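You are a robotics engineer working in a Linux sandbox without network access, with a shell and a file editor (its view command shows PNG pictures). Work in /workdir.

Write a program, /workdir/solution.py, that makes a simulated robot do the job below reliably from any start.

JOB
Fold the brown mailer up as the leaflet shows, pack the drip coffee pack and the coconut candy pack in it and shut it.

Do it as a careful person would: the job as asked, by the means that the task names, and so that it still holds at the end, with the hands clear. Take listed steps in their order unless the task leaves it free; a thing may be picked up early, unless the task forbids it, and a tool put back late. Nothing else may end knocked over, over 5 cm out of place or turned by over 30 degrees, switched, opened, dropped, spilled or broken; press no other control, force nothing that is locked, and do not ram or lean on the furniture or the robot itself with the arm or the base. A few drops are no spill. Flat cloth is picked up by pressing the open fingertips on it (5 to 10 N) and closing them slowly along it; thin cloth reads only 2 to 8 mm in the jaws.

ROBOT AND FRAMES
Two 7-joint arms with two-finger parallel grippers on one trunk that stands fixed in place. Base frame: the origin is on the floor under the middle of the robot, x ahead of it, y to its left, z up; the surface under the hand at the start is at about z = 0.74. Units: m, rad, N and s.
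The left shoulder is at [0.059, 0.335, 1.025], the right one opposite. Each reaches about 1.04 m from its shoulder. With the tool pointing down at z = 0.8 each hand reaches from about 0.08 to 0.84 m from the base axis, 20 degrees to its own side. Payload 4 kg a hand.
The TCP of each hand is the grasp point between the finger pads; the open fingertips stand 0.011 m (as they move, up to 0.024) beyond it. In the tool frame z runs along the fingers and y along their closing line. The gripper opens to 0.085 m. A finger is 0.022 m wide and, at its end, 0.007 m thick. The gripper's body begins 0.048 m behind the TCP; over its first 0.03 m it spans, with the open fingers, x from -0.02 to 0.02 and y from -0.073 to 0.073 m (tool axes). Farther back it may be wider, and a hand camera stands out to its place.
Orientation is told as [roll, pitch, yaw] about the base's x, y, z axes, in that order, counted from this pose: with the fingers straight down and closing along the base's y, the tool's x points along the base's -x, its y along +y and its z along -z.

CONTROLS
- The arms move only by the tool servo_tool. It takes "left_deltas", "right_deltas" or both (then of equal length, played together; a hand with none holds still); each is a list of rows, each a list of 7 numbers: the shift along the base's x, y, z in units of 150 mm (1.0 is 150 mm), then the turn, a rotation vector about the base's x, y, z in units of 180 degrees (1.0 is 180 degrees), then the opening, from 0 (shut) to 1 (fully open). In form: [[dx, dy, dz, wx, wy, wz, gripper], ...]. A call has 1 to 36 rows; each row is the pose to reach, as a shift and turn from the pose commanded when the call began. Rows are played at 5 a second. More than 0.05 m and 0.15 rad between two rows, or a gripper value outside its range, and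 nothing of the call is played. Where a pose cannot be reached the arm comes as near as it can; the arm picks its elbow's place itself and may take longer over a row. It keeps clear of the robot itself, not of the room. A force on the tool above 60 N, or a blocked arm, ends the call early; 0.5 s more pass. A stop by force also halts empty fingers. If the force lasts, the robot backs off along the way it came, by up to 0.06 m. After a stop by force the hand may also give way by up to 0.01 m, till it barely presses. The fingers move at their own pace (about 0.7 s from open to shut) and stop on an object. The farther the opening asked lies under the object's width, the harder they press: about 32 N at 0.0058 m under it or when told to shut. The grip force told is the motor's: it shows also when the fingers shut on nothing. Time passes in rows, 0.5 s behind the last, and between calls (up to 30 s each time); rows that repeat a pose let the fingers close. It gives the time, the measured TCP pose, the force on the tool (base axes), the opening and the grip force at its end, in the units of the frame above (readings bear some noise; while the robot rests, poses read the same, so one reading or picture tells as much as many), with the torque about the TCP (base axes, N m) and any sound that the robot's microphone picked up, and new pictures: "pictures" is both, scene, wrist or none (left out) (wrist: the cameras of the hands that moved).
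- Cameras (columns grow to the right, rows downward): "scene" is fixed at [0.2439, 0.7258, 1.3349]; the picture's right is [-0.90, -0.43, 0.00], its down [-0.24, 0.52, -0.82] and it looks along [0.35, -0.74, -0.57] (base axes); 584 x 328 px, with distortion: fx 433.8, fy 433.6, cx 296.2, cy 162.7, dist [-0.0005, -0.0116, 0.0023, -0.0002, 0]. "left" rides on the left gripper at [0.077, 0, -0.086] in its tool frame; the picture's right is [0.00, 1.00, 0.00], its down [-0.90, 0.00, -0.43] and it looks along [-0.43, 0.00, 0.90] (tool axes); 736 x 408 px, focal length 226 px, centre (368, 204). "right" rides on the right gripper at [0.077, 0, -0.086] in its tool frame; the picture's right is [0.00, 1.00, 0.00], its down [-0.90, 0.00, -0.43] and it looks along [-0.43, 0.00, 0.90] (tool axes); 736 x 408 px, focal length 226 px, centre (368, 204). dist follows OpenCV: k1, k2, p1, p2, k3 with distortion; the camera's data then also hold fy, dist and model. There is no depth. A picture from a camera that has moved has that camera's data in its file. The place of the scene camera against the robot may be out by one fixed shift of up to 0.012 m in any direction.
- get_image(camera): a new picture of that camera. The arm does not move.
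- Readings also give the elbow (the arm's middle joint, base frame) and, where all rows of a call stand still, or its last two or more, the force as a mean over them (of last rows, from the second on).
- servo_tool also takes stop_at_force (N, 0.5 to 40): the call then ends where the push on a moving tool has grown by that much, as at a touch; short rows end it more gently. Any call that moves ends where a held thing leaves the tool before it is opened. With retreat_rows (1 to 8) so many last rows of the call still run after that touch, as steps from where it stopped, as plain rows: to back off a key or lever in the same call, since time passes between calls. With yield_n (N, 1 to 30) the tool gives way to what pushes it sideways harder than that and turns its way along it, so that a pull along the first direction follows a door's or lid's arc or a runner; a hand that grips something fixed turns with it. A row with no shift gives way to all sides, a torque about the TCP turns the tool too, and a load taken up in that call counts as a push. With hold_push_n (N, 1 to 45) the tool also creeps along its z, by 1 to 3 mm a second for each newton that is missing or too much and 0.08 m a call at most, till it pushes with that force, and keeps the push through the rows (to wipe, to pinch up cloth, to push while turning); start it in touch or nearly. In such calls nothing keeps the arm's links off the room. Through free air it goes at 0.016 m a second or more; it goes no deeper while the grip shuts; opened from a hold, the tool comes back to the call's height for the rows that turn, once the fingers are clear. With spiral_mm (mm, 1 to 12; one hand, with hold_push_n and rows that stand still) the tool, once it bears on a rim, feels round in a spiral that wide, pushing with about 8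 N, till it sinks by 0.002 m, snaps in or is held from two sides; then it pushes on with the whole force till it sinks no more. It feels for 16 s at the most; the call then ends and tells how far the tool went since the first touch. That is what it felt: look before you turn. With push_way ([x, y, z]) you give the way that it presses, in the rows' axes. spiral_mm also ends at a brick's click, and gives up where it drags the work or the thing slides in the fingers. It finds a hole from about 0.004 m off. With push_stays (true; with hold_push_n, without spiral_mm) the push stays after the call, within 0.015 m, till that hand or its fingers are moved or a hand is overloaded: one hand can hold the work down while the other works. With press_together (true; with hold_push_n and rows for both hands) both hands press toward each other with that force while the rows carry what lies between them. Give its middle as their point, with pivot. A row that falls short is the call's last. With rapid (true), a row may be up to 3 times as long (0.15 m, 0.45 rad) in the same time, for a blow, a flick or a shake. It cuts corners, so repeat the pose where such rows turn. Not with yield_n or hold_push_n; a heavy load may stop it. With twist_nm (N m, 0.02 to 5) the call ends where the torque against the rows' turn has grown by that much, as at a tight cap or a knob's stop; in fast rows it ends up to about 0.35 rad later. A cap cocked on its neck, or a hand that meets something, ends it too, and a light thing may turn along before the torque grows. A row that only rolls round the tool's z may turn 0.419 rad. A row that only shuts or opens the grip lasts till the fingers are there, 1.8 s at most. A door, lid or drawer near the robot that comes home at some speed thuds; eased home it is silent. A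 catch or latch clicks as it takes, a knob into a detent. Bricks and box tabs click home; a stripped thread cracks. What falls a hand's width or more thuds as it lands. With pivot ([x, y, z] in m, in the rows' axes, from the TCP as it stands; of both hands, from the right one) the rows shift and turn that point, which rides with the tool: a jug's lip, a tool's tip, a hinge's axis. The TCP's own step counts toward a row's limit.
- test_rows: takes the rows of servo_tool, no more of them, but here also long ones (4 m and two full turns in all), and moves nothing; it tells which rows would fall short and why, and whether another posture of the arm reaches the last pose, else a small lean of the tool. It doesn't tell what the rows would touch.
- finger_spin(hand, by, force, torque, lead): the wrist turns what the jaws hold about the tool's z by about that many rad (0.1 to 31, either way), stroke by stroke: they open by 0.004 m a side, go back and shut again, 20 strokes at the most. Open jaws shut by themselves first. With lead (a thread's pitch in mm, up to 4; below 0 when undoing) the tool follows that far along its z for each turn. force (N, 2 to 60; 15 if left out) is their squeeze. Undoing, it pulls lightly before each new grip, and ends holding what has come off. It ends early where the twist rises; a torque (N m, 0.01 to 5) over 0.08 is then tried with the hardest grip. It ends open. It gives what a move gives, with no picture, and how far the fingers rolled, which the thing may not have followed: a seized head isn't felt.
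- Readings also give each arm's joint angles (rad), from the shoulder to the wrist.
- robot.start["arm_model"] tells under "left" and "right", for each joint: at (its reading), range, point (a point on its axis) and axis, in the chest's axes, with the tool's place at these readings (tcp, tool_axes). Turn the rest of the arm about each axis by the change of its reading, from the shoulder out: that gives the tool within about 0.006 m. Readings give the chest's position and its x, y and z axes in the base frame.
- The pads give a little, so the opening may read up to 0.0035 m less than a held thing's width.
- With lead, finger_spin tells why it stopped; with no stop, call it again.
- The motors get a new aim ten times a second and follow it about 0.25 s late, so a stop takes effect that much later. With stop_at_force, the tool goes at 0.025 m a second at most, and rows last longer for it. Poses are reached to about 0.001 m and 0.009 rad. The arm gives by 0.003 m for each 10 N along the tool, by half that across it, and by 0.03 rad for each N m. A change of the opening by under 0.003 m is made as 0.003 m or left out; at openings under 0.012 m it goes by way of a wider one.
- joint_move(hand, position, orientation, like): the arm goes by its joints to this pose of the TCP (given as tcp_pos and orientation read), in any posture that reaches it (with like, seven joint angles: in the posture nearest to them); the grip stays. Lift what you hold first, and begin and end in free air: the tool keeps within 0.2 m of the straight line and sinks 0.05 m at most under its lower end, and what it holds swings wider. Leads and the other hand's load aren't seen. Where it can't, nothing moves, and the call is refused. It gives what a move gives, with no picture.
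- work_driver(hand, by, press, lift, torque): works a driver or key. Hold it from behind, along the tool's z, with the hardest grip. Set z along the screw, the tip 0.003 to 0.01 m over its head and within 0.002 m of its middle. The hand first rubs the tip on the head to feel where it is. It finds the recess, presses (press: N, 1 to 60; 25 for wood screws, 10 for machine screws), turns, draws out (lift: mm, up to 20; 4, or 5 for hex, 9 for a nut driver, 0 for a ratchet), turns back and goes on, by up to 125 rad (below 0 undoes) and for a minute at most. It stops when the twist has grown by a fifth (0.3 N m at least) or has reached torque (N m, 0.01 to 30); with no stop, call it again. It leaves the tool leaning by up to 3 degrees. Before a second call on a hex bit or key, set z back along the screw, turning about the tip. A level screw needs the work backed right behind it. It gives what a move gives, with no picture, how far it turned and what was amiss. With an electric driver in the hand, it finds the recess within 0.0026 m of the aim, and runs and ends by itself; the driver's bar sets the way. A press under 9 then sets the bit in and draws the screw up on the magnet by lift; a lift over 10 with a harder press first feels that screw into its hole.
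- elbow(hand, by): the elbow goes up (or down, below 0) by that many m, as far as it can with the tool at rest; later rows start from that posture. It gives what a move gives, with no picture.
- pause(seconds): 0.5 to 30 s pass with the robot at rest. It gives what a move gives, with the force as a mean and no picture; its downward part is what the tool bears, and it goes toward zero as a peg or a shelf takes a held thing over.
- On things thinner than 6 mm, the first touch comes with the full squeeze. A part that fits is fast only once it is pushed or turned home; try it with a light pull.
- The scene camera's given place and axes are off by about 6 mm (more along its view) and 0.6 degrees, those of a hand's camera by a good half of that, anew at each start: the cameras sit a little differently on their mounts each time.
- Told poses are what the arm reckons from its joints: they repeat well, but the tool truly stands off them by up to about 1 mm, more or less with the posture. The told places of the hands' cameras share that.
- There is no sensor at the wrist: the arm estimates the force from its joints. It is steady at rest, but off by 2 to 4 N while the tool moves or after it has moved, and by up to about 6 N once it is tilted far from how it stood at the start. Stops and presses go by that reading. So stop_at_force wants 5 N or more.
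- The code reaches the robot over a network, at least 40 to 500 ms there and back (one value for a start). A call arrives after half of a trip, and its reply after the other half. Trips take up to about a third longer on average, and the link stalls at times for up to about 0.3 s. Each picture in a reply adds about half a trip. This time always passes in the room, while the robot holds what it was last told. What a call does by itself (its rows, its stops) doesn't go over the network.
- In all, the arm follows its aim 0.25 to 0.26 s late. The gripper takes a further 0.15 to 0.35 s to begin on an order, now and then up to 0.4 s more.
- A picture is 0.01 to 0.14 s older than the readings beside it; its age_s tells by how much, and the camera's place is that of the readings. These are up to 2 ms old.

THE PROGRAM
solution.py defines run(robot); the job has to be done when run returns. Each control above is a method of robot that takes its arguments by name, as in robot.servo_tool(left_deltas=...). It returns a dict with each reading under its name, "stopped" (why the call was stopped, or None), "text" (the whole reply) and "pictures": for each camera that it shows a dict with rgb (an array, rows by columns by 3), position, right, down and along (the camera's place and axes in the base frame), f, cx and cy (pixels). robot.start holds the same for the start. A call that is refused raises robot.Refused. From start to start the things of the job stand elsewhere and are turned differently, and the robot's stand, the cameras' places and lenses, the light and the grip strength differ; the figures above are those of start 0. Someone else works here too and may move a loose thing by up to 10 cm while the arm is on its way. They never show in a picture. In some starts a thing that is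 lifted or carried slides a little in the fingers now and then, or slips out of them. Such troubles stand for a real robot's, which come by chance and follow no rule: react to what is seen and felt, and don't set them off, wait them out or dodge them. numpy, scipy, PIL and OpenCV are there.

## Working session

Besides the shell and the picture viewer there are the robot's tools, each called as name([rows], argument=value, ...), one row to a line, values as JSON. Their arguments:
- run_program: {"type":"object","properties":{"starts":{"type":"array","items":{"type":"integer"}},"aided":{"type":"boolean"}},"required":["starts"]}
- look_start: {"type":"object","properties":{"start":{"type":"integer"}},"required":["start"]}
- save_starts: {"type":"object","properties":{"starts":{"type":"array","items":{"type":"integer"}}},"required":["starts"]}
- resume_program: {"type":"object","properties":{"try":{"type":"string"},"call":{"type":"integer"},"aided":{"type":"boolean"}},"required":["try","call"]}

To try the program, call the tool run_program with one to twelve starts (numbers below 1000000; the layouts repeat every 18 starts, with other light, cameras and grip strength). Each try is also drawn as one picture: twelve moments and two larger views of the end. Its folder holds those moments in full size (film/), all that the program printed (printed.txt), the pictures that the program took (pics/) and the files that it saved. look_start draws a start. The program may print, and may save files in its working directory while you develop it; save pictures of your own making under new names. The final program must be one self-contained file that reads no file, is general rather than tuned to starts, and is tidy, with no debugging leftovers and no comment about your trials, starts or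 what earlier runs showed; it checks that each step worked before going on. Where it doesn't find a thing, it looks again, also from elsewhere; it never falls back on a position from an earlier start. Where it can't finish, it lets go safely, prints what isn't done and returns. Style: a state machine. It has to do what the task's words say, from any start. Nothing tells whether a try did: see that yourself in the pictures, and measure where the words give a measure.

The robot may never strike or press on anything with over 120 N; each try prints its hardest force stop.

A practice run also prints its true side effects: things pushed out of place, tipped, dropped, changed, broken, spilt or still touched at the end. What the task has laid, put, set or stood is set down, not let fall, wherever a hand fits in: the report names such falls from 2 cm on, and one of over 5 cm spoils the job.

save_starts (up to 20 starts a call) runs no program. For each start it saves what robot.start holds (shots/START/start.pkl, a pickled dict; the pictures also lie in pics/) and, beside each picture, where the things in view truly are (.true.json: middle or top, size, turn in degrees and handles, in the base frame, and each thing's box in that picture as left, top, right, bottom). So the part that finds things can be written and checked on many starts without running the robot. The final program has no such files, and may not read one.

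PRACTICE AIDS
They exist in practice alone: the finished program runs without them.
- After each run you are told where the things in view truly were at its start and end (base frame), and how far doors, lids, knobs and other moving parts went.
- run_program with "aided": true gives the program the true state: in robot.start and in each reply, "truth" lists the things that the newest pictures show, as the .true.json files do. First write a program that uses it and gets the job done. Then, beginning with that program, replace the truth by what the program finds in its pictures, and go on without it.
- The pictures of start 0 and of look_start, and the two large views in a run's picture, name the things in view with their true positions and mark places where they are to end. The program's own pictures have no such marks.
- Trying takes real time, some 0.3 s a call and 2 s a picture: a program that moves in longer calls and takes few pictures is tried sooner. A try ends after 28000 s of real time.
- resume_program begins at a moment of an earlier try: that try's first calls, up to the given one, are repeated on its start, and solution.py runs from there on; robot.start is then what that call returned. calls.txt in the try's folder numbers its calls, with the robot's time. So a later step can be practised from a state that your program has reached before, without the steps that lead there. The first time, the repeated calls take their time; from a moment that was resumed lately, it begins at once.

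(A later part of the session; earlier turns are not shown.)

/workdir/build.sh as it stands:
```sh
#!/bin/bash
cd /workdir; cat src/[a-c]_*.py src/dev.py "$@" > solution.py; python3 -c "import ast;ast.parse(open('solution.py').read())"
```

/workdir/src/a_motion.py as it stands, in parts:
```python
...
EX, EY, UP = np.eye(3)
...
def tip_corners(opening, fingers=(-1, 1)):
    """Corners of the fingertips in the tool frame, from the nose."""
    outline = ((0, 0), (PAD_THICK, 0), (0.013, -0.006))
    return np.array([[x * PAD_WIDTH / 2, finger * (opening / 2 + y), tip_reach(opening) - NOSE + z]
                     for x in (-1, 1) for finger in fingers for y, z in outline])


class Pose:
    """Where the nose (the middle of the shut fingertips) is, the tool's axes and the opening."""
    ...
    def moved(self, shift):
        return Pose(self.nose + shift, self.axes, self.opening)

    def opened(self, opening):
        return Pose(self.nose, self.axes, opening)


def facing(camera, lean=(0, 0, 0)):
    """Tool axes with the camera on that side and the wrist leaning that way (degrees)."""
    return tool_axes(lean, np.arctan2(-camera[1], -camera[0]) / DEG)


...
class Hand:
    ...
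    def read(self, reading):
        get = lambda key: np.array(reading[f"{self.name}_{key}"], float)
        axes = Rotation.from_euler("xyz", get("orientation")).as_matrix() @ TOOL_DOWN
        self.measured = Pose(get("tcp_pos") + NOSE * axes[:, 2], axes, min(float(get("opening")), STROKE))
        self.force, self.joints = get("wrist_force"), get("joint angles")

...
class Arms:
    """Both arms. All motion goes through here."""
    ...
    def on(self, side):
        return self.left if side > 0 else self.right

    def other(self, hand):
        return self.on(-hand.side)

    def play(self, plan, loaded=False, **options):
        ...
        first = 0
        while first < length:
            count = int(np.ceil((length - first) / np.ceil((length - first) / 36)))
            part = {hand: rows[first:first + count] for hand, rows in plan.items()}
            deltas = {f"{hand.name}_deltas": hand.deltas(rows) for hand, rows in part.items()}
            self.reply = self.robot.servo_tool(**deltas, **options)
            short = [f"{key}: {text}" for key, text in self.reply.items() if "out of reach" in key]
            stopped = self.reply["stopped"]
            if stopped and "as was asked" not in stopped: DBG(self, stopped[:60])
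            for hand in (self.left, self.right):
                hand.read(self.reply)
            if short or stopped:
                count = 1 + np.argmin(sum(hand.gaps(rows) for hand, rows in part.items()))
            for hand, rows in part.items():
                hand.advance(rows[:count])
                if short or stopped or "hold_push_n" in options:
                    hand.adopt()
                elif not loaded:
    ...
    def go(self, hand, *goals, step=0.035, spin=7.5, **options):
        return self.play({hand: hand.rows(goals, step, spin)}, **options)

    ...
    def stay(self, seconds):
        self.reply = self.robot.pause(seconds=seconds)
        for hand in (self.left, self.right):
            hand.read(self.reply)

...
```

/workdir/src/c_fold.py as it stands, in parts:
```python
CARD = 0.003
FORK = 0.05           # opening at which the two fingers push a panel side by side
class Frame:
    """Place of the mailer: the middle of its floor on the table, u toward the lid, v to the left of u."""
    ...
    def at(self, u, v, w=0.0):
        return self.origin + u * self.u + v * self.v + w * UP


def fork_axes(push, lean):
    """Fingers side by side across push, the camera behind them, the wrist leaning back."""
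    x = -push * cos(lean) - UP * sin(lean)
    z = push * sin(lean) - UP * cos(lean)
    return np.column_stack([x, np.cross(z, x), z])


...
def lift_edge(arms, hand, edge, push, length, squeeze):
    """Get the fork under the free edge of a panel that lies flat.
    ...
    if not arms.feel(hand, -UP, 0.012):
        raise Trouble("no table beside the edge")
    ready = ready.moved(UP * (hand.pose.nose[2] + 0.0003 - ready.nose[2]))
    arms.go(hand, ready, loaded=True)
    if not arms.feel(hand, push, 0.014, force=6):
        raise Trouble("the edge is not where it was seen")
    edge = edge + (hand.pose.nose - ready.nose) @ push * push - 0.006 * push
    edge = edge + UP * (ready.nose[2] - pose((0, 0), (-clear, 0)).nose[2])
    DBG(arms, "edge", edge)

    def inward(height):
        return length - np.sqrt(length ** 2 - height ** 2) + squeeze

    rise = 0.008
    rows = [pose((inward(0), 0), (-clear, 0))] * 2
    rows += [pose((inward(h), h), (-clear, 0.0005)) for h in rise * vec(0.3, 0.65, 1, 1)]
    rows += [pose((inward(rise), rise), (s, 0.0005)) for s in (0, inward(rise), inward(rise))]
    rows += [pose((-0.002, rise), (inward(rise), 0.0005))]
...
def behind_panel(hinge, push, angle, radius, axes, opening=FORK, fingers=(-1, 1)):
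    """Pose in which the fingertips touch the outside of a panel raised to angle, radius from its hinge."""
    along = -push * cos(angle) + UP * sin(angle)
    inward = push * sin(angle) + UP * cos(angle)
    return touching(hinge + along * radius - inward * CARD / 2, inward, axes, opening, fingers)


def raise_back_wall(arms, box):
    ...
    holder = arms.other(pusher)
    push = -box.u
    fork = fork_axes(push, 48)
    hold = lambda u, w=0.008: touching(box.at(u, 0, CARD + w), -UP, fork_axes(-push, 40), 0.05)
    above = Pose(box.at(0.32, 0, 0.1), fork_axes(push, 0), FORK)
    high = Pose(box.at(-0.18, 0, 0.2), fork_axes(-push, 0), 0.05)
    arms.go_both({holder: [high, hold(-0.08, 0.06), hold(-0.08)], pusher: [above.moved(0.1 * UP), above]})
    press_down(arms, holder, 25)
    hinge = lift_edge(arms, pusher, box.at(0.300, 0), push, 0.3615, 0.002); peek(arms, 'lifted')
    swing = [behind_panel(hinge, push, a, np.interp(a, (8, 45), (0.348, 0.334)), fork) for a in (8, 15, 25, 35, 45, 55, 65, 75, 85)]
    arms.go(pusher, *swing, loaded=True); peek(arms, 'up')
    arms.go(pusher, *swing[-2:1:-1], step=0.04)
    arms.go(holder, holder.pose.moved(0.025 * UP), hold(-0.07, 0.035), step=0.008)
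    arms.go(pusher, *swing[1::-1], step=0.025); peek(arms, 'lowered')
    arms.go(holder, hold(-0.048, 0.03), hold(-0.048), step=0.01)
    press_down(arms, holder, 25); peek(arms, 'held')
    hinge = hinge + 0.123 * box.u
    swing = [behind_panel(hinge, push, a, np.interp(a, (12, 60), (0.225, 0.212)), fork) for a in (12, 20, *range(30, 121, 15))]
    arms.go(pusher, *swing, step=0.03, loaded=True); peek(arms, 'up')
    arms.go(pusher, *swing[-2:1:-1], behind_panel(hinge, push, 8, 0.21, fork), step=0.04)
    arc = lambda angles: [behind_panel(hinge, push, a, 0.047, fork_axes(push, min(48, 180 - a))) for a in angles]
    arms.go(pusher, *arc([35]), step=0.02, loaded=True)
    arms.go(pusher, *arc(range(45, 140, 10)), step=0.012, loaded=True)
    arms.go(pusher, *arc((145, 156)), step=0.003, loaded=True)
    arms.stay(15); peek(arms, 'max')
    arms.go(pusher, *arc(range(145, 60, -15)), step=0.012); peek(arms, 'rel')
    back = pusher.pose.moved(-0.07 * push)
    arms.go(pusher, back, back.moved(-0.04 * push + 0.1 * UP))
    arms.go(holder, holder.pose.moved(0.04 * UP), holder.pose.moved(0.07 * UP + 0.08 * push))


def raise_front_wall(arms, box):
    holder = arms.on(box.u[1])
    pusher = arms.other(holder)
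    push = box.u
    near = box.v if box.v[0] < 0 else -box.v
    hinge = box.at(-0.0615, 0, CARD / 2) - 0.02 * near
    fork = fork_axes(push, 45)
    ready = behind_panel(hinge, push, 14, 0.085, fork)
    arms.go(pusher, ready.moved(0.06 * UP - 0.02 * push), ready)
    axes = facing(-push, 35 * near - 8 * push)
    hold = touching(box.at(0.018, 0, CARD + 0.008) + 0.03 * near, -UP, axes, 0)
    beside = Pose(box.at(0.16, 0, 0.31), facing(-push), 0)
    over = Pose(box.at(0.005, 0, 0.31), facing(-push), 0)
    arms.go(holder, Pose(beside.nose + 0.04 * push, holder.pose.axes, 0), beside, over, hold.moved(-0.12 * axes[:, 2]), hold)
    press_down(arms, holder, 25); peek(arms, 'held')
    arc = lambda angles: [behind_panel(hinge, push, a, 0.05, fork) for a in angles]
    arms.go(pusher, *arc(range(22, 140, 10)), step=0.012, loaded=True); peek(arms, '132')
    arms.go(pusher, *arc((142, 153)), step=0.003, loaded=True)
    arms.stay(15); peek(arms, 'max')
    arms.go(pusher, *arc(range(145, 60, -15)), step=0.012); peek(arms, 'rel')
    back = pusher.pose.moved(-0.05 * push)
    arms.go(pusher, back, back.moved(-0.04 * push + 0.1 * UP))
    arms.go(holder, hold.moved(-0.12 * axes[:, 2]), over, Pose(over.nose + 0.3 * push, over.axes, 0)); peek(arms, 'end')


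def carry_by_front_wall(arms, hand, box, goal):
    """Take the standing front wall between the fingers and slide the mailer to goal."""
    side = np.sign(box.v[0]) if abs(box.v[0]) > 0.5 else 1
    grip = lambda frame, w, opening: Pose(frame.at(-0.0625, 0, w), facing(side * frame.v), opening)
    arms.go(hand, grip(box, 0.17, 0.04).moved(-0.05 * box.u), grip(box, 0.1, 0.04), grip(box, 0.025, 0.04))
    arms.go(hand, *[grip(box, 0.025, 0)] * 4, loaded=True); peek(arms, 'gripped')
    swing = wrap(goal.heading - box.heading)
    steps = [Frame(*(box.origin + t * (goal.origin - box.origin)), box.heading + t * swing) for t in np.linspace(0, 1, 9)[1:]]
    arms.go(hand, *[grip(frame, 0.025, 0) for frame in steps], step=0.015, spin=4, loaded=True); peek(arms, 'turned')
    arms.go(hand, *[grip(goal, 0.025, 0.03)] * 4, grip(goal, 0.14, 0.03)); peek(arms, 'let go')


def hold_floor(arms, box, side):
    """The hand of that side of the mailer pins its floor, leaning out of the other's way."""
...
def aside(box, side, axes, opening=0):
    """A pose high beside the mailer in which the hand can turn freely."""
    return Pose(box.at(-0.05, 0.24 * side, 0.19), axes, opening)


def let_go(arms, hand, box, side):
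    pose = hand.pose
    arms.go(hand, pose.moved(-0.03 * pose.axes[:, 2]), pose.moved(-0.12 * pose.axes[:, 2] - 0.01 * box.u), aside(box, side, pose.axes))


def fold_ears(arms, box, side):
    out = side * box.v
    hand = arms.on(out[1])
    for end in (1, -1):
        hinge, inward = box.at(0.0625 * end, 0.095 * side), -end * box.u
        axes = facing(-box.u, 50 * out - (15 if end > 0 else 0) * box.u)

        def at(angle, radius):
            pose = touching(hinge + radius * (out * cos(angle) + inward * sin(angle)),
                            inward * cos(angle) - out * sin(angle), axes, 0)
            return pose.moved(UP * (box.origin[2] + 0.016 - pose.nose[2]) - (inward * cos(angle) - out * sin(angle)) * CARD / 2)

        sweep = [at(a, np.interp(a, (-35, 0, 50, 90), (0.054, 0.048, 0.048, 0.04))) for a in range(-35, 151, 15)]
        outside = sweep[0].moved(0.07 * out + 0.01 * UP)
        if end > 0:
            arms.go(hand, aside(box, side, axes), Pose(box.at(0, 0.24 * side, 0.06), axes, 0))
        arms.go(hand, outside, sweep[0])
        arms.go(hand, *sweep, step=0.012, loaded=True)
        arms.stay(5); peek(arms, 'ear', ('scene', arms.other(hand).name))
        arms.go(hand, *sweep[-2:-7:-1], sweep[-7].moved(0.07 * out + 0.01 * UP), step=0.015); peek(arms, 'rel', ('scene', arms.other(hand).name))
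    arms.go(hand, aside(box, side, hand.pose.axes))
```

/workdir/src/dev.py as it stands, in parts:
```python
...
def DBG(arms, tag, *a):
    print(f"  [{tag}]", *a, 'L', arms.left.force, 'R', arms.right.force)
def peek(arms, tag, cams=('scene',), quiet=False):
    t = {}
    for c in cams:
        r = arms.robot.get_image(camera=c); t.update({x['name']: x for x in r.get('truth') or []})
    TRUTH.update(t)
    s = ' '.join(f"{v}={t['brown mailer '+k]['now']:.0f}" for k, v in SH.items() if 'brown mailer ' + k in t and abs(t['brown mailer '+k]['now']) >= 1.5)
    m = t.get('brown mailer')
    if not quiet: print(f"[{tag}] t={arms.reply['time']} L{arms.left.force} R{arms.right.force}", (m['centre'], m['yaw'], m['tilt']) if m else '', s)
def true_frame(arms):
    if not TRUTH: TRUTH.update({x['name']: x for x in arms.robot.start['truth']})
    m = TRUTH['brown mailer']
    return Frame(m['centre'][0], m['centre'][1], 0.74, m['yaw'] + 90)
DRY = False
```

View /workdir/runs/021_start14/film.png

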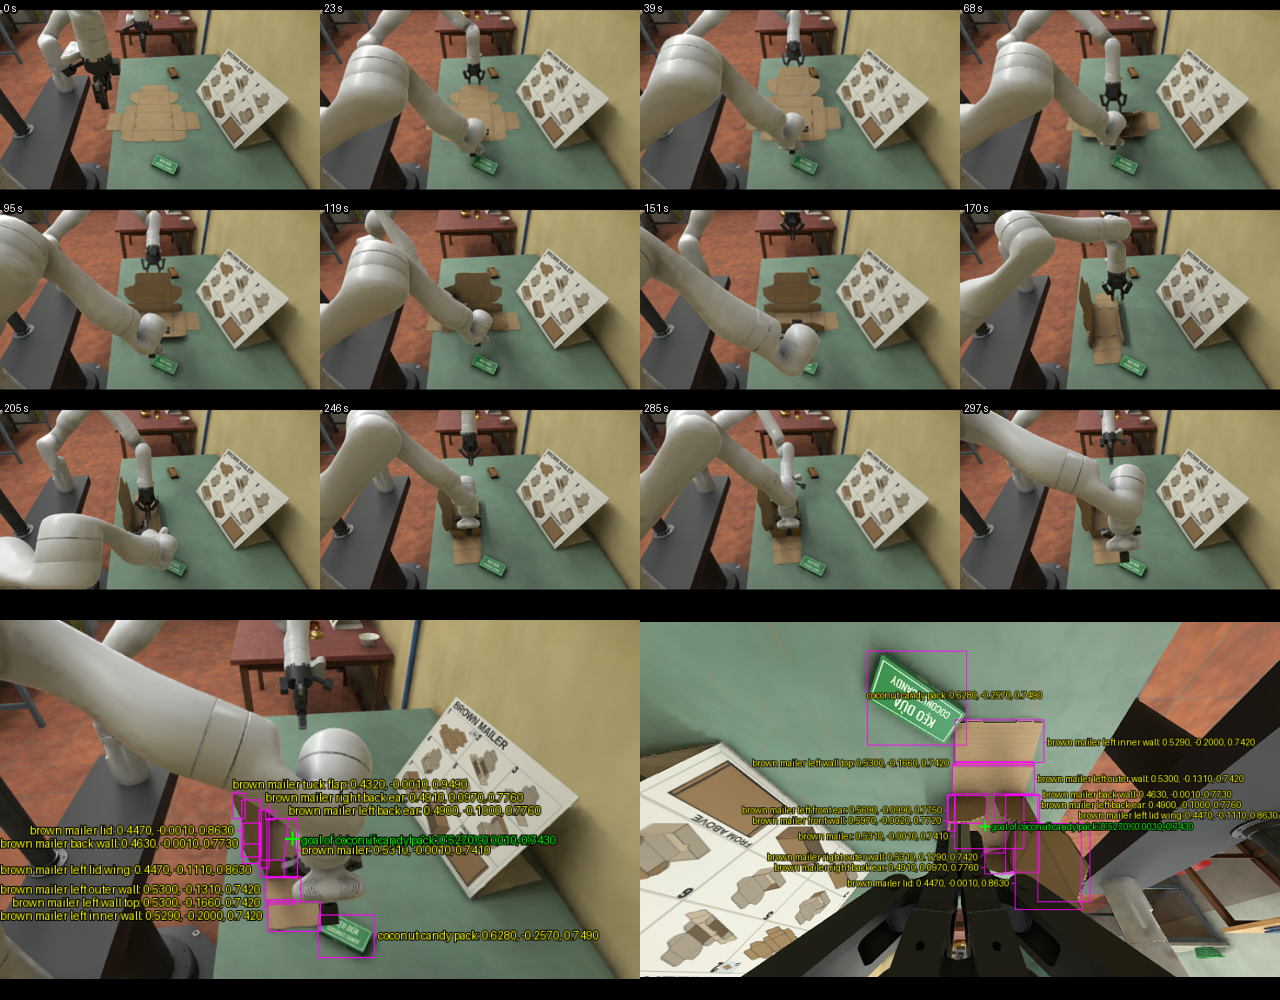

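```bash
cd /workdir
head -14 runs/021_start14/printed.txt | cut -c1-150; tail -3 runs/021_start14/calls.txt; ls runs/021_start14/pics | tail -5
```

```text
  [edge] [0.5962 0.3    0.7398] L [ 1.1  1.3 -1.6] R [-2.3 -1.3 26. ]
[lifted] t=28.4 L[ 1.4 -0.8  0.4] R[-2.2 -1.5 25.9] ([0.571, 0.0, 0.743], -5.0, 1) B=4 lid=4
[up] t=33.3 L[0.7 0.3 0.5] R[-3.  -1.7 26.1] ([0.566, -0.042, 0.801], -5.0, 71) Lo=2 Ro=4 Rfe=-3 F=71 B=13 lid=10 T=3
  [stopped in row 5 (right hand): the held thing left the tool;] L [-1.7 -1.2  0.8] R [-2.  -0.4 23.2]
[lowered] t=42.9 L[-1.3 -0.5  0.1] R[-1.2  1.8  0.4] ([0.57, -0.002, 0.75], -5.0, 8) F=26 T=2
[held] t=50.0 L[-0.8 -0.5 -0.3] R[-2.9 -0.7 23.2] ([0.57, -0.002, 0.741], -5.0, 0) F=27 B=8 lid=7 T=2
[up] t=54.9 L[-0.6  2.7  2.4] R[-3.1 -0.8 24.8] ([0.57, -0.002, 0.741], -5.0, 0) F=27 B=112 lid=9 T=3
[max] t=84.1 L[-2.2  9.6 11.1] R[-2.7 -0.4 24. ] ([0.571, -0.002, 0.741], -5.0, 0) Lbe=-25 Rbe=-25 F=27 B=145 lid=-14
  [stopped in row 5 (left hand): the held thing left the tool; ] L [-2.2  9.6 11.1] R [-2.7 -0.4 24. ]
[rel] t=89.0 L[ 0.4 -2.4  1.6] R[-3.3 -0.9 25.2] ([0.571, -0.002, 0.741], -5.0, 0) Lbe=-11 Rbe=-11 F=27 B=85
  [stopped in row 3 (right hand): the held thing left the tool;] L [-0.2 -0.7  0.4] R [-3.3 -1.  25.4]
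[held] t=114.2 L[-4.9  4.9 25. ] R[-2.   2.7  0.2] ([0.57, -0.002, 0.741], -5.0, 0) Lbe=-11 Rbe=-11 F=27 B=85
[132] t=118.5 L[-4.7  4.8 25. ] R[ 0.  -2.3  1.5] ([0.57, -0.002, 0.741], -5.0, 0) Lbe=-11 Rbe=-11 F=129 B=85
[max] t=137.7 L[-3.9  5.1 24.8] R[-2.4 -7.7  3.3] ([0.571, -0.002, 0.741], -5.0, 0) Lfe=-23 Lbe=-11 Rfe=-23 Rbe=-11 F=144 B=85
105 292.9 s servo_tool
106 296.6 s servo_tool
107 297.0 s get_image
123_scene.png
124_right.json
124_right.png
127_scene.json
127_scene.png
```

```bash
cd /workdir && cat >> src/c_fold.py <<'EOF'


def fold_side(arms, box, side):
    out = side * box.v
    hand = arms.on(out[1])
    cams = ('scene', arms.other(hand).name)
    arms.go(hand, aside(box, side, fork_axes(-out, 0), FORK))
    lift_edge(arms, hand, box.at(0, 0.233 * side), -out, 0.135, 0.003); peek(arms, 'lifted', cams)
    foot = box.at(0, 0.098 * side, CARD / 2)
    swing = [behind_panel(foot, -out, a, 0.118, fork_axes(-out, 45)) for a in range(18, 89, 10)]
    arms.go(hand, *swing, step=0.02, loaded=True); peek(arms, 'up', cams)
    arms.go(hand, *swing[-2:0:-1], step=0.03); peek(arms, 'down', cams)
    clear = hand.pose.moved(0.07 * out)
    arms.go(hand, clear)

    def roll(hinge, angle, radius, lean, opening):
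        return behind_panel(hinge, -out, angle, radius, facing(-box.u, lean * out), opening, (-side,))

    way = [roll(foot, a, 0.118, 45, 0.07) for a in (30, 45, 60, 75, 90)]
    arms.go(hand, Pose(box.at(-0.02, 0.31 * side, 0.1), facing(-box.u, 20 * out), 0.07), way[0].moved(0.04 * out))
    top = foot + 0.063 * UP
    way += [roll(top, a, 0.053, np.interp(a, (90, 180), (45, 22)), 0.07) for a in range(100, 181, 10)]
    arms.go(hand, *way[:5], step=0.015, loaded=True); peek(arms, '90', cams)
    arms.go(hand, *way[5:10], step=0.008, loaded=True); peek(arms, '140', cams)
    arms.go(hand, *way[10:], step=0.008, loaded=True); peek(arms, '180', cams)
    way = []
    for angle in range(186, 265, 6):
        opening = 0.05
        for _ in range(4):
            pose = roll(top - 0.007 * out, angle, 0.047, np.interp(angle, (200, 255), (22, 0)), opening)
            outer = ((pose.nose + tip_corners(opening, (side,)) @ pose.axes.T - foot) @ out).min()
            opening += CARD / 2 + np.interp(angle, (180, 210), (0.012, 0)) - outer
        way.append(pose)
    arms.go(hand, *way[:5], step=0.003, loaded=True); peek(arms, '210', cams)
    arms.go(hand, *way[5:10], step=0.003, loaded=True); peek(arms, '240', cams)
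    arms.go(hand, *way[10:], step=0.003, loaded=True); peek(arms, '264', cams); print(arms.reply['text'][-300:])
    shut = Pose(box.at(0, 0.0945 * side, 0.014), facing(-box.u), 0)
    arms.go(hand, *[shut] * 6, loaded=True); peek(arms, 'shut', cams); print(arms.reply['text'][-300:], hand.measured.opening)
    free = shut.opened(0.03)
    arms.go(hand, *[free] * 4); peek(arms, 'open', cams)
    arms.go(hand, free.moved(0.1 * UP), aside(box, side, free.axes, 0.03)); peek(arms, 'free', cams + (hand.name,))
EOF
cat > t1.py <<'EOF'
def run(robot):
    arms = Arms(robot); peek(arms, 'start'); box = true_frame(arms)
    for side in (-1,):
        holder = hold_floor(arms, box, -side); peek(arms, 'hold')
        fold_side(arms, box, side)
        let_go(arms, holder, box, -side); peek(arms, 'side done')
EOF
./build.sh t1.py && python3 dry.py 14 .53 0 180 | cut -c1-100
```

```text
start          t=    0 err=0 margin=9.00 j6=9.00 gap=9000 low=9000 stand=9000
hold           t=   15 err=0 margin=0.51(l7) j6=0.63 gap=290 low=63 stand=334
lifted         t=   35 err=0 margin=0.60(l6) j6=0.40 gap=193 low=24 stand=283
up             t=   39 err=0 margin=0.78(l4) j6=0.63 gap=113 low=27 stand=286
down           t=   41 err=0 margin=0.79(l4) j6=0.63 gap=133 low=47 stand=296
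90             t=   50 err=0 margin=0.78(l4) j6=0.60 gap=109 low=47 stand=215
140            t=   52 err=0 margin=0.78(l4) j6=0.58 gap=66 low=63 stand=290
180            t=   53 err=0 margin=0.82(l4) j6=0.58 gap=52 low=63 stand=334
210            t=   56 err=0 margin=0.85(l4) j6=0.58 gap=48 low=63 stand=332
240            t=   58 err=0 margin=0.89(l4) j6=0.63 gap=37 low=63 stand=334
264            t=   59 err=0 margin=0.92(r4) j6=0.63 gap=36 low=63 stand=334

shut           t=   61 err=0 margin=0.92(r4) j6=0.63 gap=45 low=63 stand=332
 0.0
open           t=   63 err=0 margin=0.92(r4) j6=0.63 gap=43 low=63 stand=332
free           t=   65 err=0 margin=0.81(l6) j6=0.63 gap=42 low=63 stand=334
side done      t=   68 err=0 margin=0.81(l6) j6=0.69 gap=230 low=91 stand=342
```

resume_program(try="021_start14", call=106, aided=true)

```text
start 14: the program ran to its end; ended at 378 s after 51 calls; force stops 0; side effects: none; picture: runs/022_start14/film.png
truly, at the start (base frame, m): brown mailer middle [0.57, 0.0, 0.741], turned -5.0 degrees; drip coffee pack middle [0.733, 0.417, 0.749], turned 97.0 degrees; brown mailer inside top [0.571, 0.004, 0.743], turned -5.0 degrees; coconut candy pack middle [0.597, -0.249, 0.749], turned -33.0 degrees; brown mailer tuck flap middle [0.595, 0.271, 0.741], turned to -0.0 degrees (shut 90.0, open 0.0); brown mailer left lid wing middle [0.477, 0.195, 0.741], turned to 0.0 degrees (shut 90.0, open 0.0); brown mailer lid middle [0.587, 0.183, 0.741], turned to -0.0 degrees (shut 90.0, open 0.0); brown mailer right lid wing middle [0.697, 0.174, 0.741], turned to 0.0 degrees (shut 90.0, open 0.0); brown mailer back wall middle [0.579, 0.093, 0.741], turned to -0.0 degrees (shut 90.0, open 0.0); brown mailer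 left back ear middle [0.457, 0.102, 0.741], turned to 0.0 degrees (shut 90.0, open 0.0); brown mailer left front ear middle [0.44, -0.08, 0.741], turned to -0.0 degrees (shut 90.0, open 0.0); brown mailer front wall middle [0.562, -0.093, 0.741], turned to 0.0 degrees (shut 90.0, open 0.0); brown mailer right back ear middle [0.701, 0.08, 0.741], turned to 0.0 degrees (shut 90.0, open 0.0); brown mailer left outer wall middle [0.441, 0.012, 0.741], turned to -0.0 degrees (shut 90.0, open 0.0); brown mailer left wall top middle [0.406, 0.015, 0.741], turned to 0.0 degrees (shut 90.0, open 0.0); brown mailer left inner wall middle [0.372, 0.018, 0.741], turned to 0.0 degrees (shut 90.0, open 0.0)
truly, at the end (base frame, m): brown mailer middle [0.531, -0.002, 0.741], turned 90.0 degrees; drip coffee pack middle [0.733, 0.417, 0.749], turned 97.0 degrees; brown mailer inside top [0.527, -0.002, 0.743], turned 90.0 degrees; coconut candy pack middle [0.628, -0.257, 0.749], turned -35.0 degrees; brown mailer right wall top middle [0.531, 0.135, 0.795], turned to 37.2 degrees (shut 90.0, open 0.0); brown mailer right inner wall middle [0.531, 0.107, 0.81], turned to 67.4 degrees (shut 90.0, open 0.0); brown mailer right lid wing middle [0.454, 0.109, 0.864], turned to -0.0 degrees (shut 90.0, open 0.0); brown mailer left lid wing middle [0.453, -0.112, 0.864], turned to -0.0 degrees (shut 90.0, open 0.0); brown mailer left inner wall middle [0.53, -0.201, 0.742], turned to -0.0 degrees (shut 90.0, open 0.0); brown mailer left wall top middle [0.53, -0.167, 0.742], turned to -0.0 degrees (shut 90.0, open 0.0); brown mailer right front ear middle [0.57, 0.096, 0.775], turned to 83.0 degrees (shut 90.0, open 0.0); brown mailer right outer wall middle [0.531, 0.116, 0.767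], turned to 52.3 degrees (shut 90.0, open 0.0); brown mailer left front ear middle [0.569, -0.1, 0.775], turned to 84.0 degrees (shut 90.0, open 0.0); brown mailer left outer wall middle [0.53, -0.132, 0.742], turned to 0.1 degrees (shut 90.0, open 0.0); brown mailer right back ear middle [0.493, 0.097, 0.775], turned to 83.4 degrees (shut 90.0, open 0.0); brown mailer left back ear middle [0.492, -0.101, 0.775], turned to 81.3 degrees (shut 90.0, open 0.0)
truly, parts that move: brown mailer tuck flap turns from 90 (shut) to 0 (open) degrees: -0 at the start, -1 to 3.1 on the way, -1 at the end; brown mailer left lid wing turns from 90 (shut) to 0 (open) degrees: 0 at the start, 0 to 0 on the way, -0 at the end; brown mailer lid turns from 90 (shut) to 0 (open) degrees: -0 at the start, -14.2 to 10.5 on the way, -0 at the end; brown mailer right lid wing turns from 90 (shut) to 0 (open) degrees: 0 at the start, 0 to 0 on the way, -0 at the end; brown mailer back wall turns from 90 (shut) to 0 (open) degrees: -0 at the start, -0 to 145.2 on the way, 82.5 at the end; brown mailer left back ear turns from 90 (shut) to 0 (open) degrees: 0 at the start, -24.7 to 139.9 on the way, 81.3 at the end; brown mailer left front ear turns from 90 (shut) to 0 (open) degrees: -0 at the start, -22.7 to 143 on the way, 84 at the end; brown mailer front wall turns from 90 (shut) to 0 (open) degrees: 0 at the start, 0 to 144.5 on the way, 82.5 at the end
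fe=83 Rbe=83 F=82 B=80
  [edge] [0.531  0.2313 0.7401] L [-0.1  1.6  0. ] R [-7.5 -0.7 22.6]
[lifted] t=323.9 L[-1.3  1.  -0.9] R[-7.5 -1.  22.9] ([0.531, -0.001, 0.741], 90.0, 0) Ri=6 Rt=7 Ro=10 Lfe=84 Lbe=81 Rfe=83 Rbe=83 F=82 B=80
[up] t=329.2 L[-0.2  1.7  0.5] R[-7.3 -0.9 22.7] ([0.531, -0.001, 0.741], 90.0, 0) Ri=6 Rt=7 Ro=82 Lfe=84 Lbe=81 Rfe=88 Rbe=88 F=81 B=80
[down] t=332.5 L[-1.6 -1.7  2.2] R[-7.4 -1.  22.7] ([0.531, -0.001, 0.741], 90.0, 0) Ro=40 Lfe=84 Lbe=81 Rfe=83 Rbe=83 F=81 B=80
[90] t=344.8 L[-0.1 -1.   1. ] R[-7.2 -0.7 22.7] ([0.531, -0.001, 0.741], 90.0, 0) Ri=4 Rt=4 Ro=87 Lfe=84 Lbe=81 Rfe=89 Rbe=89 F=81 B=80
[140] t=347.9 L[-1.4  3.8  1.4] R[-7.1 -0.6 22.3] ([0.531, -0.001, 0.741], 90.0, 0) Ri=13 Rt=34 Ro=92 Lfe=84 Lbe=81 Rfe=104 Rbe=102 F=81 B=80
[180] t=350.8 L[-1.4  0.6  3.6] R[-7.  -0.5 22.4] ([0.531, -0.001, 0.741], 90.0, 0) Ri=19 Rt=71 Ro=92 Lfe=84 Lbe=81 Rfe=104 Rbe=102 F=81 B=80
[210] t=354.5 L[0.4 1.4 2.2] R[-6.9 -0.6 22.1] ([0.531, -0.001, 0.741], 90.0, 0) Ri=55 Rt=64 Ro=91 Lfe=84 Lbe=81 Rfe=95 Rbe=96 F=81 B=80
[240] t=357.6 L[-0.7  1.5  8.2] R[-6.8 -0.6 22.2] ([0.531, -0.001, 0.741], 90.0, 0) Ri=89 Rt=59 Ro=91 Lfe=84 Lbe=81 Rfe=94 Rbe=94 F=81 B=80
[264] t=360.5 L[ 2.  -1.8  6.9] R[-6.7 -0.6 22.3] ([0.531, -0.001, 0.741], 90.0, 0) Ri=110 Rt=60 Ro=90 Lfe=84 Lbe=81 Rfe=90 Rbe=90 F=82 B=81
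_force: 18.2
right_joint angles: [0.288, 0.867, -0.122, 1.604, -0.494, 0.581, -1.52]
right_elbow: [0.3689, -0.2441, 1.298]
left joints allow a turn about the tool's z of: [4.363, -3.316]
chest position: [-0.0004, -0.0001, 1.0248]
chest axes: [[1.0, 0.0, 0.0005], [0.0, 1.0, 0.0], [-0.0005, 0.0, 1.0]]
[shut] t=363.8 L[-1.6  1.1 12.3] R[-6.5 -0.4 22.2] ([0.531, -0.001, 0.741], 90.0, 0) Ri=118 Rt=62 Ro=90 Lfe=84 Lbe=81 Rfe=90 Rbe=90 F=82 B=82
_force: 18.2
right_joint angles: [0.288, 0.867, -0.122, 1.604, -0.494, 0.581, -1.52]
right_elbow: [0.3689, -0.2441, 1.298]
left joints allow a turn about the tool's z of: [4.363, -3.316]
chest position: [-0.0008, -0.0001, 1.0248]
chest axes: [[1.0, 0.0, 0.0007], [0.0, 1.0, 0.0], [-0.0007, 0.0, 1.0]] 0.0091
[open] t=367.6 L[-0.4 -2.7  1.7] R[-6.7 -0.5 22.6] ([0.531, -0.001, 0.741], 90.0, 0) Ri=108 Rt=59 Ro=89 Lfe=84 Lbe=81 Rfe=89 Rbe=89 F=82 B=82
[free] t=372.0 L[ 0.5 -0.2  0. ] R[-6.4 -0.7 22.5] ([0.531, -0.001, 0.741], 90.0, 0) Ri=68 Ro=52 Lfe=84 Lbe=81 Rfe=83 Rbe=83 F=82 B=82
[side done] t=376.9 L[0.3 0.  0.1] R[-2.8  0.4 -0.4] ([0.531, -0.002, 0.741], 90.0, 0) Ri=67 Rt=37 Ro=52 Lfe=84 Lbe=81 Rfe=83 Rbe=83
```

```bash
cd /workdir
ls runs/022_start14/pics/*.png | tr '\n' ' ' | sed 's#runs/022_start14/pics/##g'; echo; awk '$1>130' runs/022_start14/calls.txt | tr '\n' ';'; grep -i -n "click\|sound" runs/022_start14/printed.txt
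```

```text
138_scene.png 142_scene.png 150_scene.png 151_right.png 153_scene.png 154_right.png 156_scene.png 157_right.png 161_scene.png 162_right.png 164_scene.png 165_right.png 167_scene.png 168_right.png 170_scene.png 171_right.png 173_scene.png 174_right.png 176_scene.png 177_right.png 179_scene.png 180_right.png 182_scene.png 183_right.png 185_scene.png 186_right.png 187_left.png 189_scene.png 
131 347.9 s servo_tool;132 348.3 s get_image;133 348.9 s get_image;134 350.8 s servo_tool;135 351.2 s get_image;136 351.8 s get_image;137 354.5 s servo_tool;138 354.9 s get_image;139 355.5 s get_image;140 357.6 s servo_tool;141 358.0 s get_image;142 358.6 s get_image;143 360.5 s servo_tool;144 360.9 s get_image;145 361.5 s get_image;146 363.8 s servo_tool;147 364.2 s get_image;148 364.8 s get_image;149 367.6 s servo_tool;150 367.9 s get_image;151 368.5 s get_image;152 372.0 s servo_tool;153 372.4 s get_image;154 373.0 s get_image;155 373.6 s get_image;156 376.9 s servo_tool;157 377.2 s get_image;
```

```bash
cd /workdir && python3 - <<'EOF'
from PIL import Image
ims=[Image.open(f'runs/022_start14/pics/{n}_right.png').crop((250,230,490,408)).resize((720,534),Image.LANCZOS) for n in (168,174,180,186)]
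W=Image.new('RGB',(1440,1068))
for i,m in enumerate(ims): W.paste(m,((i%2)*720,(i//2)*534))
W.save('v/m.png')
EOF
```

```text
(no output)
```

View /workdir/v/m.png

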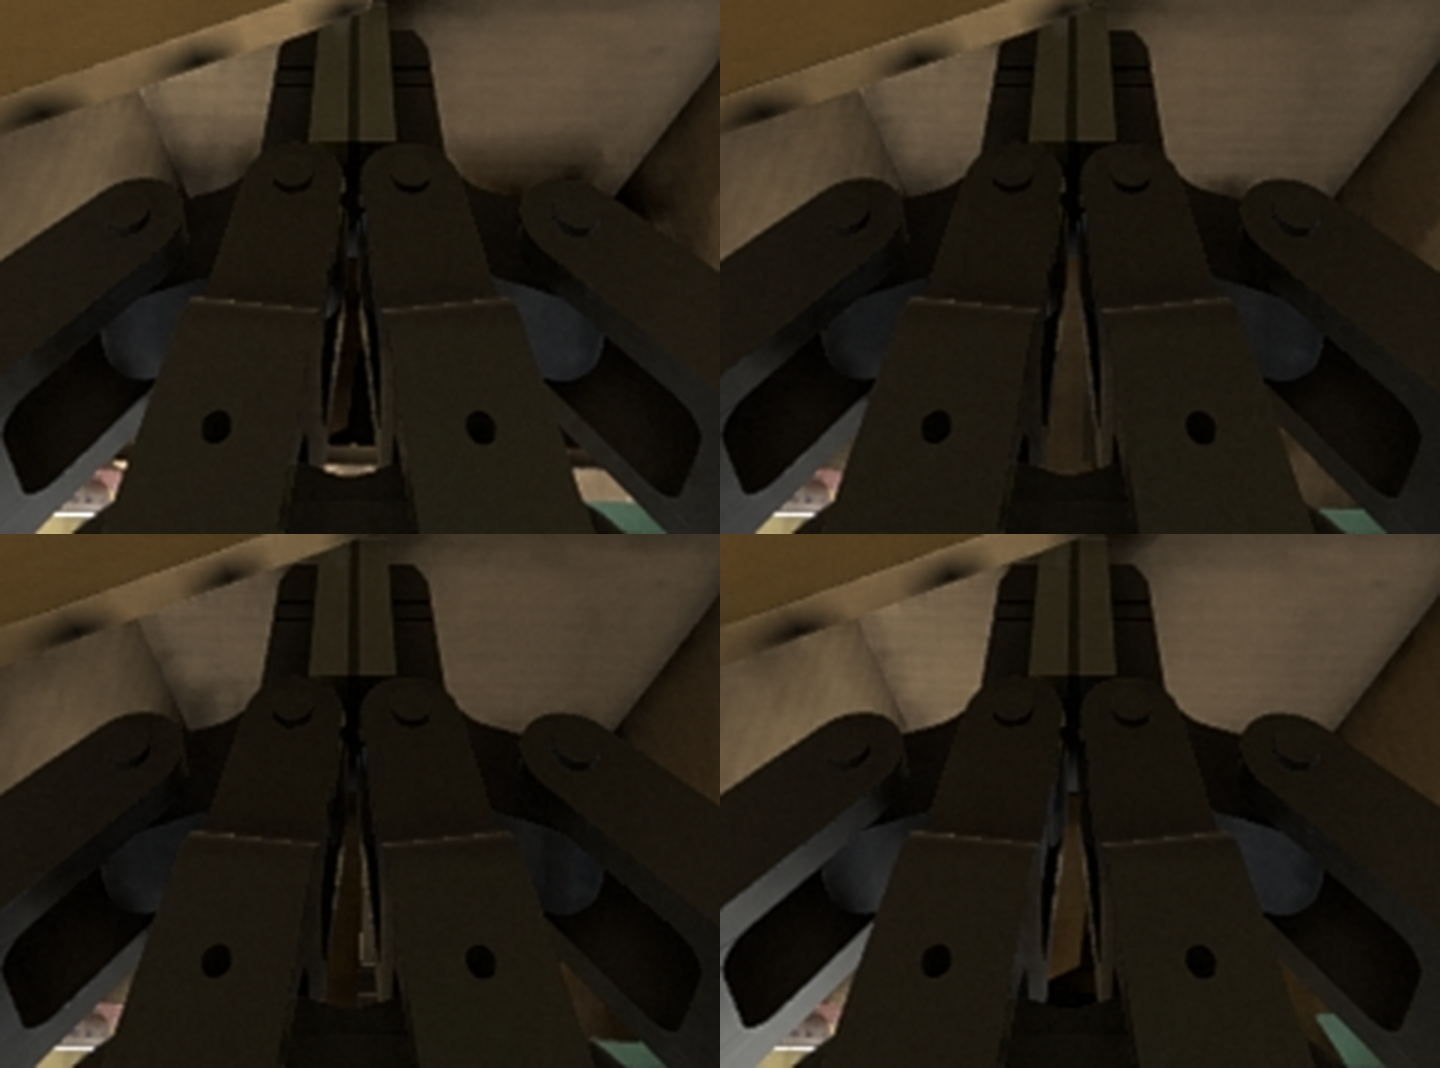

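```bash
cd /workdir && python3 - <<'EOF'
s=open('src/a_motion.py').read()
s=s.replace("""            if stopped and "as was asked" not in stopped: DBG(self, stopped[:60])
""","""            HEARD(self)
""")
open('src/a_motion.py','w').write(s)
EOF
cat >> src/dev.py <<'EOF'
KNOWN = set()
def HEARD(arms):
    r = arms.reply
    if r['stopped'] and 'as was asked' not in r['stopped'] and 'left the tool' not in r['stopped']: print('  STOP', r['stopped'][:90])
    for k, v in r.items():
        if 'sound' in k or 'heard' in k or 'micro' in k: print('  SOUND', k, v)
    for line in r['text'].splitlines():
        if 'click' in line or 'thud' in line or 'crack' in line: print('  TEXT', line)
EOF
cat > t1.py <<'EOF'
def run(robot):
    arms = Arms(robot); peek(arms, 'start'); box = true_frame(arms)
    side = -1; hand = arms.left; cams = ('scene', 'right')
    shut = Pose(box.at(0, 0.0945 * side, 0.014), facing(-box.u), 0)
    for z in (0.003, 0.006, 0.009, 0.012):
        arms.go(hand, *[shut.moved(-z * UP)] * 8, loaded=True); peek(arms, f'down{z}', cams); print(hand.measured.nose, hand.measured.opening)
    free = shut.opened(0.03)
    arms.go(hand, shut.moved(-0.003 * UP)); arms.go(hand, *[free] * 4); peek(arms, 'open', cams)
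    arms.go(hand, free.moved(0.1 * UP), aside(box, side, free.axes, 0.03)); peek(arms, 'free', cams + (hand.name,))
EOF
./build.sh t1.py
```

```text
(no output)
```

resume_program(try="022_start14", call=146, aided=true)

```text
start 14: the program ran to its end; ended at 389 s after 21 calls; force stops 0; side effects: gift box is still touched; picture: runs/023_start14/film.png
truly, at the start (base frame, m): brown mailer middle [0.57, 0.0, 0.741], turned -5.0 degrees; drip coffee pack middle [0.733, 0.417, 0.749], turned 97.0 degrees; brown mailer inside top [0.571, 0.004, 0.743], turned -5.0 degrees; coconut candy pack middle [0.597, -0.249, 0.749], turned -33.0 degrees; brown mailer tuck flap middle [0.595, 0.271, 0.741], turned to -0.0 degrees (shut 90.0, open 0.0); brown mailer left lid wing middle [0.477, 0.195, 0.741], turned to 0.0 degrees (shut 90.0, open 0.0); brown mailer lid middle [0.587, 0.183, 0.741], turned to -0.0 degrees (shut 90.0, open 0.0); brown mailer right lid wing middle [0.697, 0.174, 0.741], turned to 0.0 degrees (shut 90.0, open 0.0); brown mailer back wall middle [0.579, 0.093, 0.741], turned to -0.0 degrees (shut 90.0, open 0.0); brown mailer left back ear middle [0.457, 0.102, 0.741], turned to 0.0 degrees (shut 90.0, open 0.0); brown mailer left front ear middle [0.44, -0.08, 0.741], turned to -0.0 degrees (shut 90.0, open 0.0); brown mailer front wall middle [0.562, -0.093, 0.741], turned to 0.0 degrees (shut 90.0, open 0.0); brown mailer right back ear middle [0.701, 0.08, 0.741], turned to 0.0 degrees (shut 90.0, open 0.0); brown mailer left outer wall middle [0.441, 0.012, 0.741], turned to -0.0 degrees (shut 90.0, open 0.0); brown mailer left wall top middle [0.406, 0.015, 0.741], turned to 0.0 degrees (shut 90.0, open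 0.0); brown mailer left inner wall middle [0.372, 0.018, 0.741], turned to 0.0 degrees (shut 90.0, open 0.0)
truly, at the end (base frame, m): brown mailer middle [0.532, -0.001, 0.741], turned 90.0 degrees; drip coffee pack middle [0.733, 0.417, 0.749], turned 97.0 degrees; brown mailer inside top [0.528, -0.001, 0.743], turned 90.0 degrees; coconut candy pack middle [0.628, -0.257, 0.749], turned -35.0 degrees; brown mailer front wall middle [0.597, -0.001, 0.773], turned to 83.1 degrees (shut 90.0, open 0.0); brown mailer left front ear middle [0.569, -0.099, 0.775], turned to 84.0 degrees (shut 90.0, open 0.0); brown mailer back wall middle [0.466, -0.001, 0.773], turned to 83.1 degrees (shut 90.0, open 0.0); brown mailer left back ear middle [0.493, -0.1, 0.775], turned to 81.3 degrees (shut 90.0, open 0.0); brown mailer left outer wall middle [0.531, -0.131, 0.742], turned to 0.1 degrees (shut 90.0, open 0.0); brown mailer right front ear middle [0.57, 0.097, 0.775], turned to 83.1 degrees (shut 90.0, open 0.0); brown mailer lid middle [0.455, -0.001, 0.864], turned to -0.0 degrees (shut 90.0, open 0.0); brown mailer right back ear middle [0.494, 0.097, 0.775], turned to 83.4 degrees (shut 90.0, open 0.0); brown mailer left wall top middle [0.531, -0.166, 0.742], turned to -0.0 degrees (shut 90.0, open 0.0); brown mailer right inner wall middle [0.532, 0.106, 0.809], turned to 69.6 degrees (shut 90.0, open 0.0); brown mailer right outer wall middle [0.532, 0.117, 0.767], turned to 52.4 degrees (shut 90.0, open 0.0); brown mailer left lid wing middle [0.455, -0.111, 0.865], turned to -0.0 degrees (shut 90.0, open 0.0)
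truly, parts that move: brown mailer tuck flap turns from 90 (shut) to 0 (open) degrees: -0 at the start, -0 to -0 on the way, -0 at the end; brown mailer left lid wing turns from 90 (shut) to 0 (open) degrees: 0 at the start, 0 to 0 on the way, -0 at the end; brown mailer lid turns from 90 (shut) to 0 (open) degrees: -0 at the start, -0 to -0 on the way, -0 at the end; brown mailer right lid wing turns from 90 (shut) to 0 (open) degrees: 0 at the start, 0 to 0 on the way, -0 at the end; brown mailer back wall turns from 90 (shut) to 0 (open) degrees: -0 at the start, -0 to 83.1 on the way, 83.1 at the end; brown mailer left back ear turns from 90 (shut) to 0 (open) degrees: 0 at the start, 0 to 81.3 on the way, 81.3 at the end; brown mailer left front ear turns from 90 (shut) to 0 (open) degrees: -0 at the start, -0 to 84 on the way, 84 at the end; brown mailer front wall turns from 90 (shut) to 0 (open) degrees: 0 at the start, 0 to 83.1 on the way, 83.1 at the end
[start] t=363.8 L[-1.6  1.1 12.3] R[-6.5 -0.4 22.2] ([0.531, -0.001, 0.741], 90.0, 0) Ri=118 Rt=62 Ro=90 Lfe=84 Lbe=81 Rfe=90 Rbe=90 F=82 B=82
[down0.003] t=366.9 L[-5.1  4.5 25.6] R[-6.2 -0.3 21.9] ([0.531, -0.001, 0.741], 90.0, 0) Ri=118 Rt=62 Ro=90 Lfe=84 Lbe=81 Rfe=90 Rbe=90 F=82 B=83
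[0.5303 0.0943 0.7576] 0.0091
[down0.006] t=370.6 L[-7.   5.3 30.7] R[-5.9 -0.3 21.7] ([0.531, -0.001, 0.741], 90.0, 0) Ri=116 Rt=64 Ro=90 Lfe=84 Lbe=81 Rfe=90 Rbe=90 F=83 B=83
[0.5304 0.0942 0.7575] 0.0091
[down0.009] t=374.3 L[-7.9  6.1 33.6] R[-5.8 -0.2 21.6] ([0.531, -0.001, 0.741], 90.0, 0) Ri=114 Rt=66 Ro=90 Lfe=84 Lbe=81 Rfe=90 Rbe=90 F=83 B=83
[0.5311 0.0941 0.7562] 0.0091
[down0.012] t=378.1 L[-7.4  6.5 34.1] R[-5.7 -0.3 21.6] ([0.531, -0.001, 0.741], 90.0, 0) Ri=112 Rt=68 Ro=90 Lfe=84 Lbe=81 Rfe=90 Rbe=90 F=83 B=83
[0.5317 0.0939 0.7533] 0.0091
[open] t=382.1 L[ 0.4 -1.6 -0.2] R[-6.5 -0.6 22.5] ([0.531, -0.001, 0.741], 90.0, 0) Ri=107 Rt=59 Ro=89 Lfe=84 Lbe=81 Rfe=89 Rbe=89 F=83 B=83
[free] t=386.8 L[ 0.1 -1.1 -1. ] R[-6.6 -0.8 22.7] ([0.532, -0.001, 0.741], 90.0, 0) Ri=70 Ro=52 Lfe=84 Lbe=81 Rfe=83 Rbe=83 F=83 B=83
```

```bash
cd /workdir
python3 - <<'EOF'
s=open('src/c_fold.py').read()
s=s.replace("""arc((145, 156)), step=0.003, loaded=True)
    arms.stay(15)""","""arc((145, 155, 164)), step=0.003, loaded=True)
    arms.stay(30)""")
s=s.replace("""arc((142, 153)), step=0.003, loaded=True)
    arms.stay(15)""","""arc((142, 152, 160)), step=0.003, loaded=True)
    arms.stay(30)""")
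s=s.replace("arc(range(145, 60, -15))","arc(range(155, 60, -15))")
s=s.replace("np.interp(a, (-35, 0, 50, 90), (0.054, 0.048, 0.048, 0.04))) for a in range(-35, 151, 15)","np.interp(a, (-40, 0, 50, 90), (0.055, 0.048, 0.048, 0.04))) for a in range(-42, 154, 15)")
s=s.replace("; print(arms.reply['text'][-300:], hand.measured.opening)","""
    arms.go(hand, *[shut.moved(-0.004 * UP)] * 8, loaded=True); peek(arms, 'down', cams)""").replace("; print(arms.reply['text'][-300:])","")
for t in ("; peek(arms, 'lifted')","; peek(arms, 'up')","; peek(arms, 'lowered')","; peek(arms, 'held')","; peek(arms, '132')","; peek(arms, 'gripped')","; peek(arms, 'turned')","; peek(arms, 'ear', ('scene', arms.other(hand).name))","; peek(arms, 'rel', ('scene', arms.other(hand).name))","; peek(arms, 'lifted', cams)","; peek(arms, 'up', cams)","; peek(arms, '90', cams)","; peek(arms, '140', cams)"):
    s=s.replace(t,"")
s=s.replace("""arms.go(hand, *swing[-2:0:-1], step=0.03); peek(arms, 'down', cams)""","arms.go(hand, *swing[-2:0:-1], step=0.03)")
s=s.replace("""    DBG(arms, "edge", edge)
""","")
open('src/c_fold.py','w').write(s)
s=open('src/dev.py').read()
s=s.replace("""print(f"[{tag}] t={arms.reply['time']} L{arms.left.force} R{arms.right.force}", (m['centre'], m['yaw'], m['tilt']) if m else '', s)""","""print(f"[{tag}] t={arms.reply['time']:.0f} L{arms.left.force.round().astype(int)} R{arms.right.force.round().astype(int)}", f"{m['centre'][0]},{m['centre'][1]},{m['yaw']:.0f}" if m else '', s)""")
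open('src/dev.py','w').write(s)
EOF
cat > t1.py <<'EOF'
def run(robot):
    arms = Arms(robot); box = true_frame(arms)
    raise_back_wall(arms, box)
    raise_front_wall(arms, true_frame(arms))
    box = true_frame(arms); goal = Frame(0.50, 0.04, 0.74, 180)
    hand = arms.on(-box.u[1])
    carry_by_front_wall(arms, hand, box, goal)
    box = goal if DRY else true_frame(arms)
    arms.go(hand, aside(box, -hand.side, hand.pose.axes))
    for side in (1, -1):
        holder = hold_floor(arms, box, -side)
        fold_ears(arms, box, side); peek(arms, 'ears', ('scene', 'left', 'right'))
        if side == -1: fold_side(arms, box, side)
        let_go(arms, holder, box, -side)
EOF
./build.sh t1.py && python3 dry.py 14 .57 0 85 | cut -c1-100 | awk '{print $1,$(NF-5),$(NF-4),$(NF-2)}' | tr '\n' ';'
```

```text
max err=0 margin=0.60(l6) gap=37;rel err=0 margin=0.85(r4) gap=40;max err=0 margin=0.20(l6) gap=13;rel err=0 margin=0.66(l4) gap=14;end err=0 margin=0.21(l6) gap=62;let err=0 margin=0.38(l6) gap=111;ears err=0 margin=0.38(l6) gap=70;ears err=0 margin=0.55(l6) gap=70;180 err=0 margin=0.51(l4) gap=52;210 err=0 margin=0.71(l4) gap=48;240 err=0 margin=0.74(l4) gap=37;264 err=0 margin=0.81(l4) gap=36;shut err=0 margin=0.82(l4) gap=45;down err=0 margin=0.82(l4) gap=46;open err=0 margin=0.82(l4) gap=43;free err=0 margin=0.84(l4) gap=42;
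```

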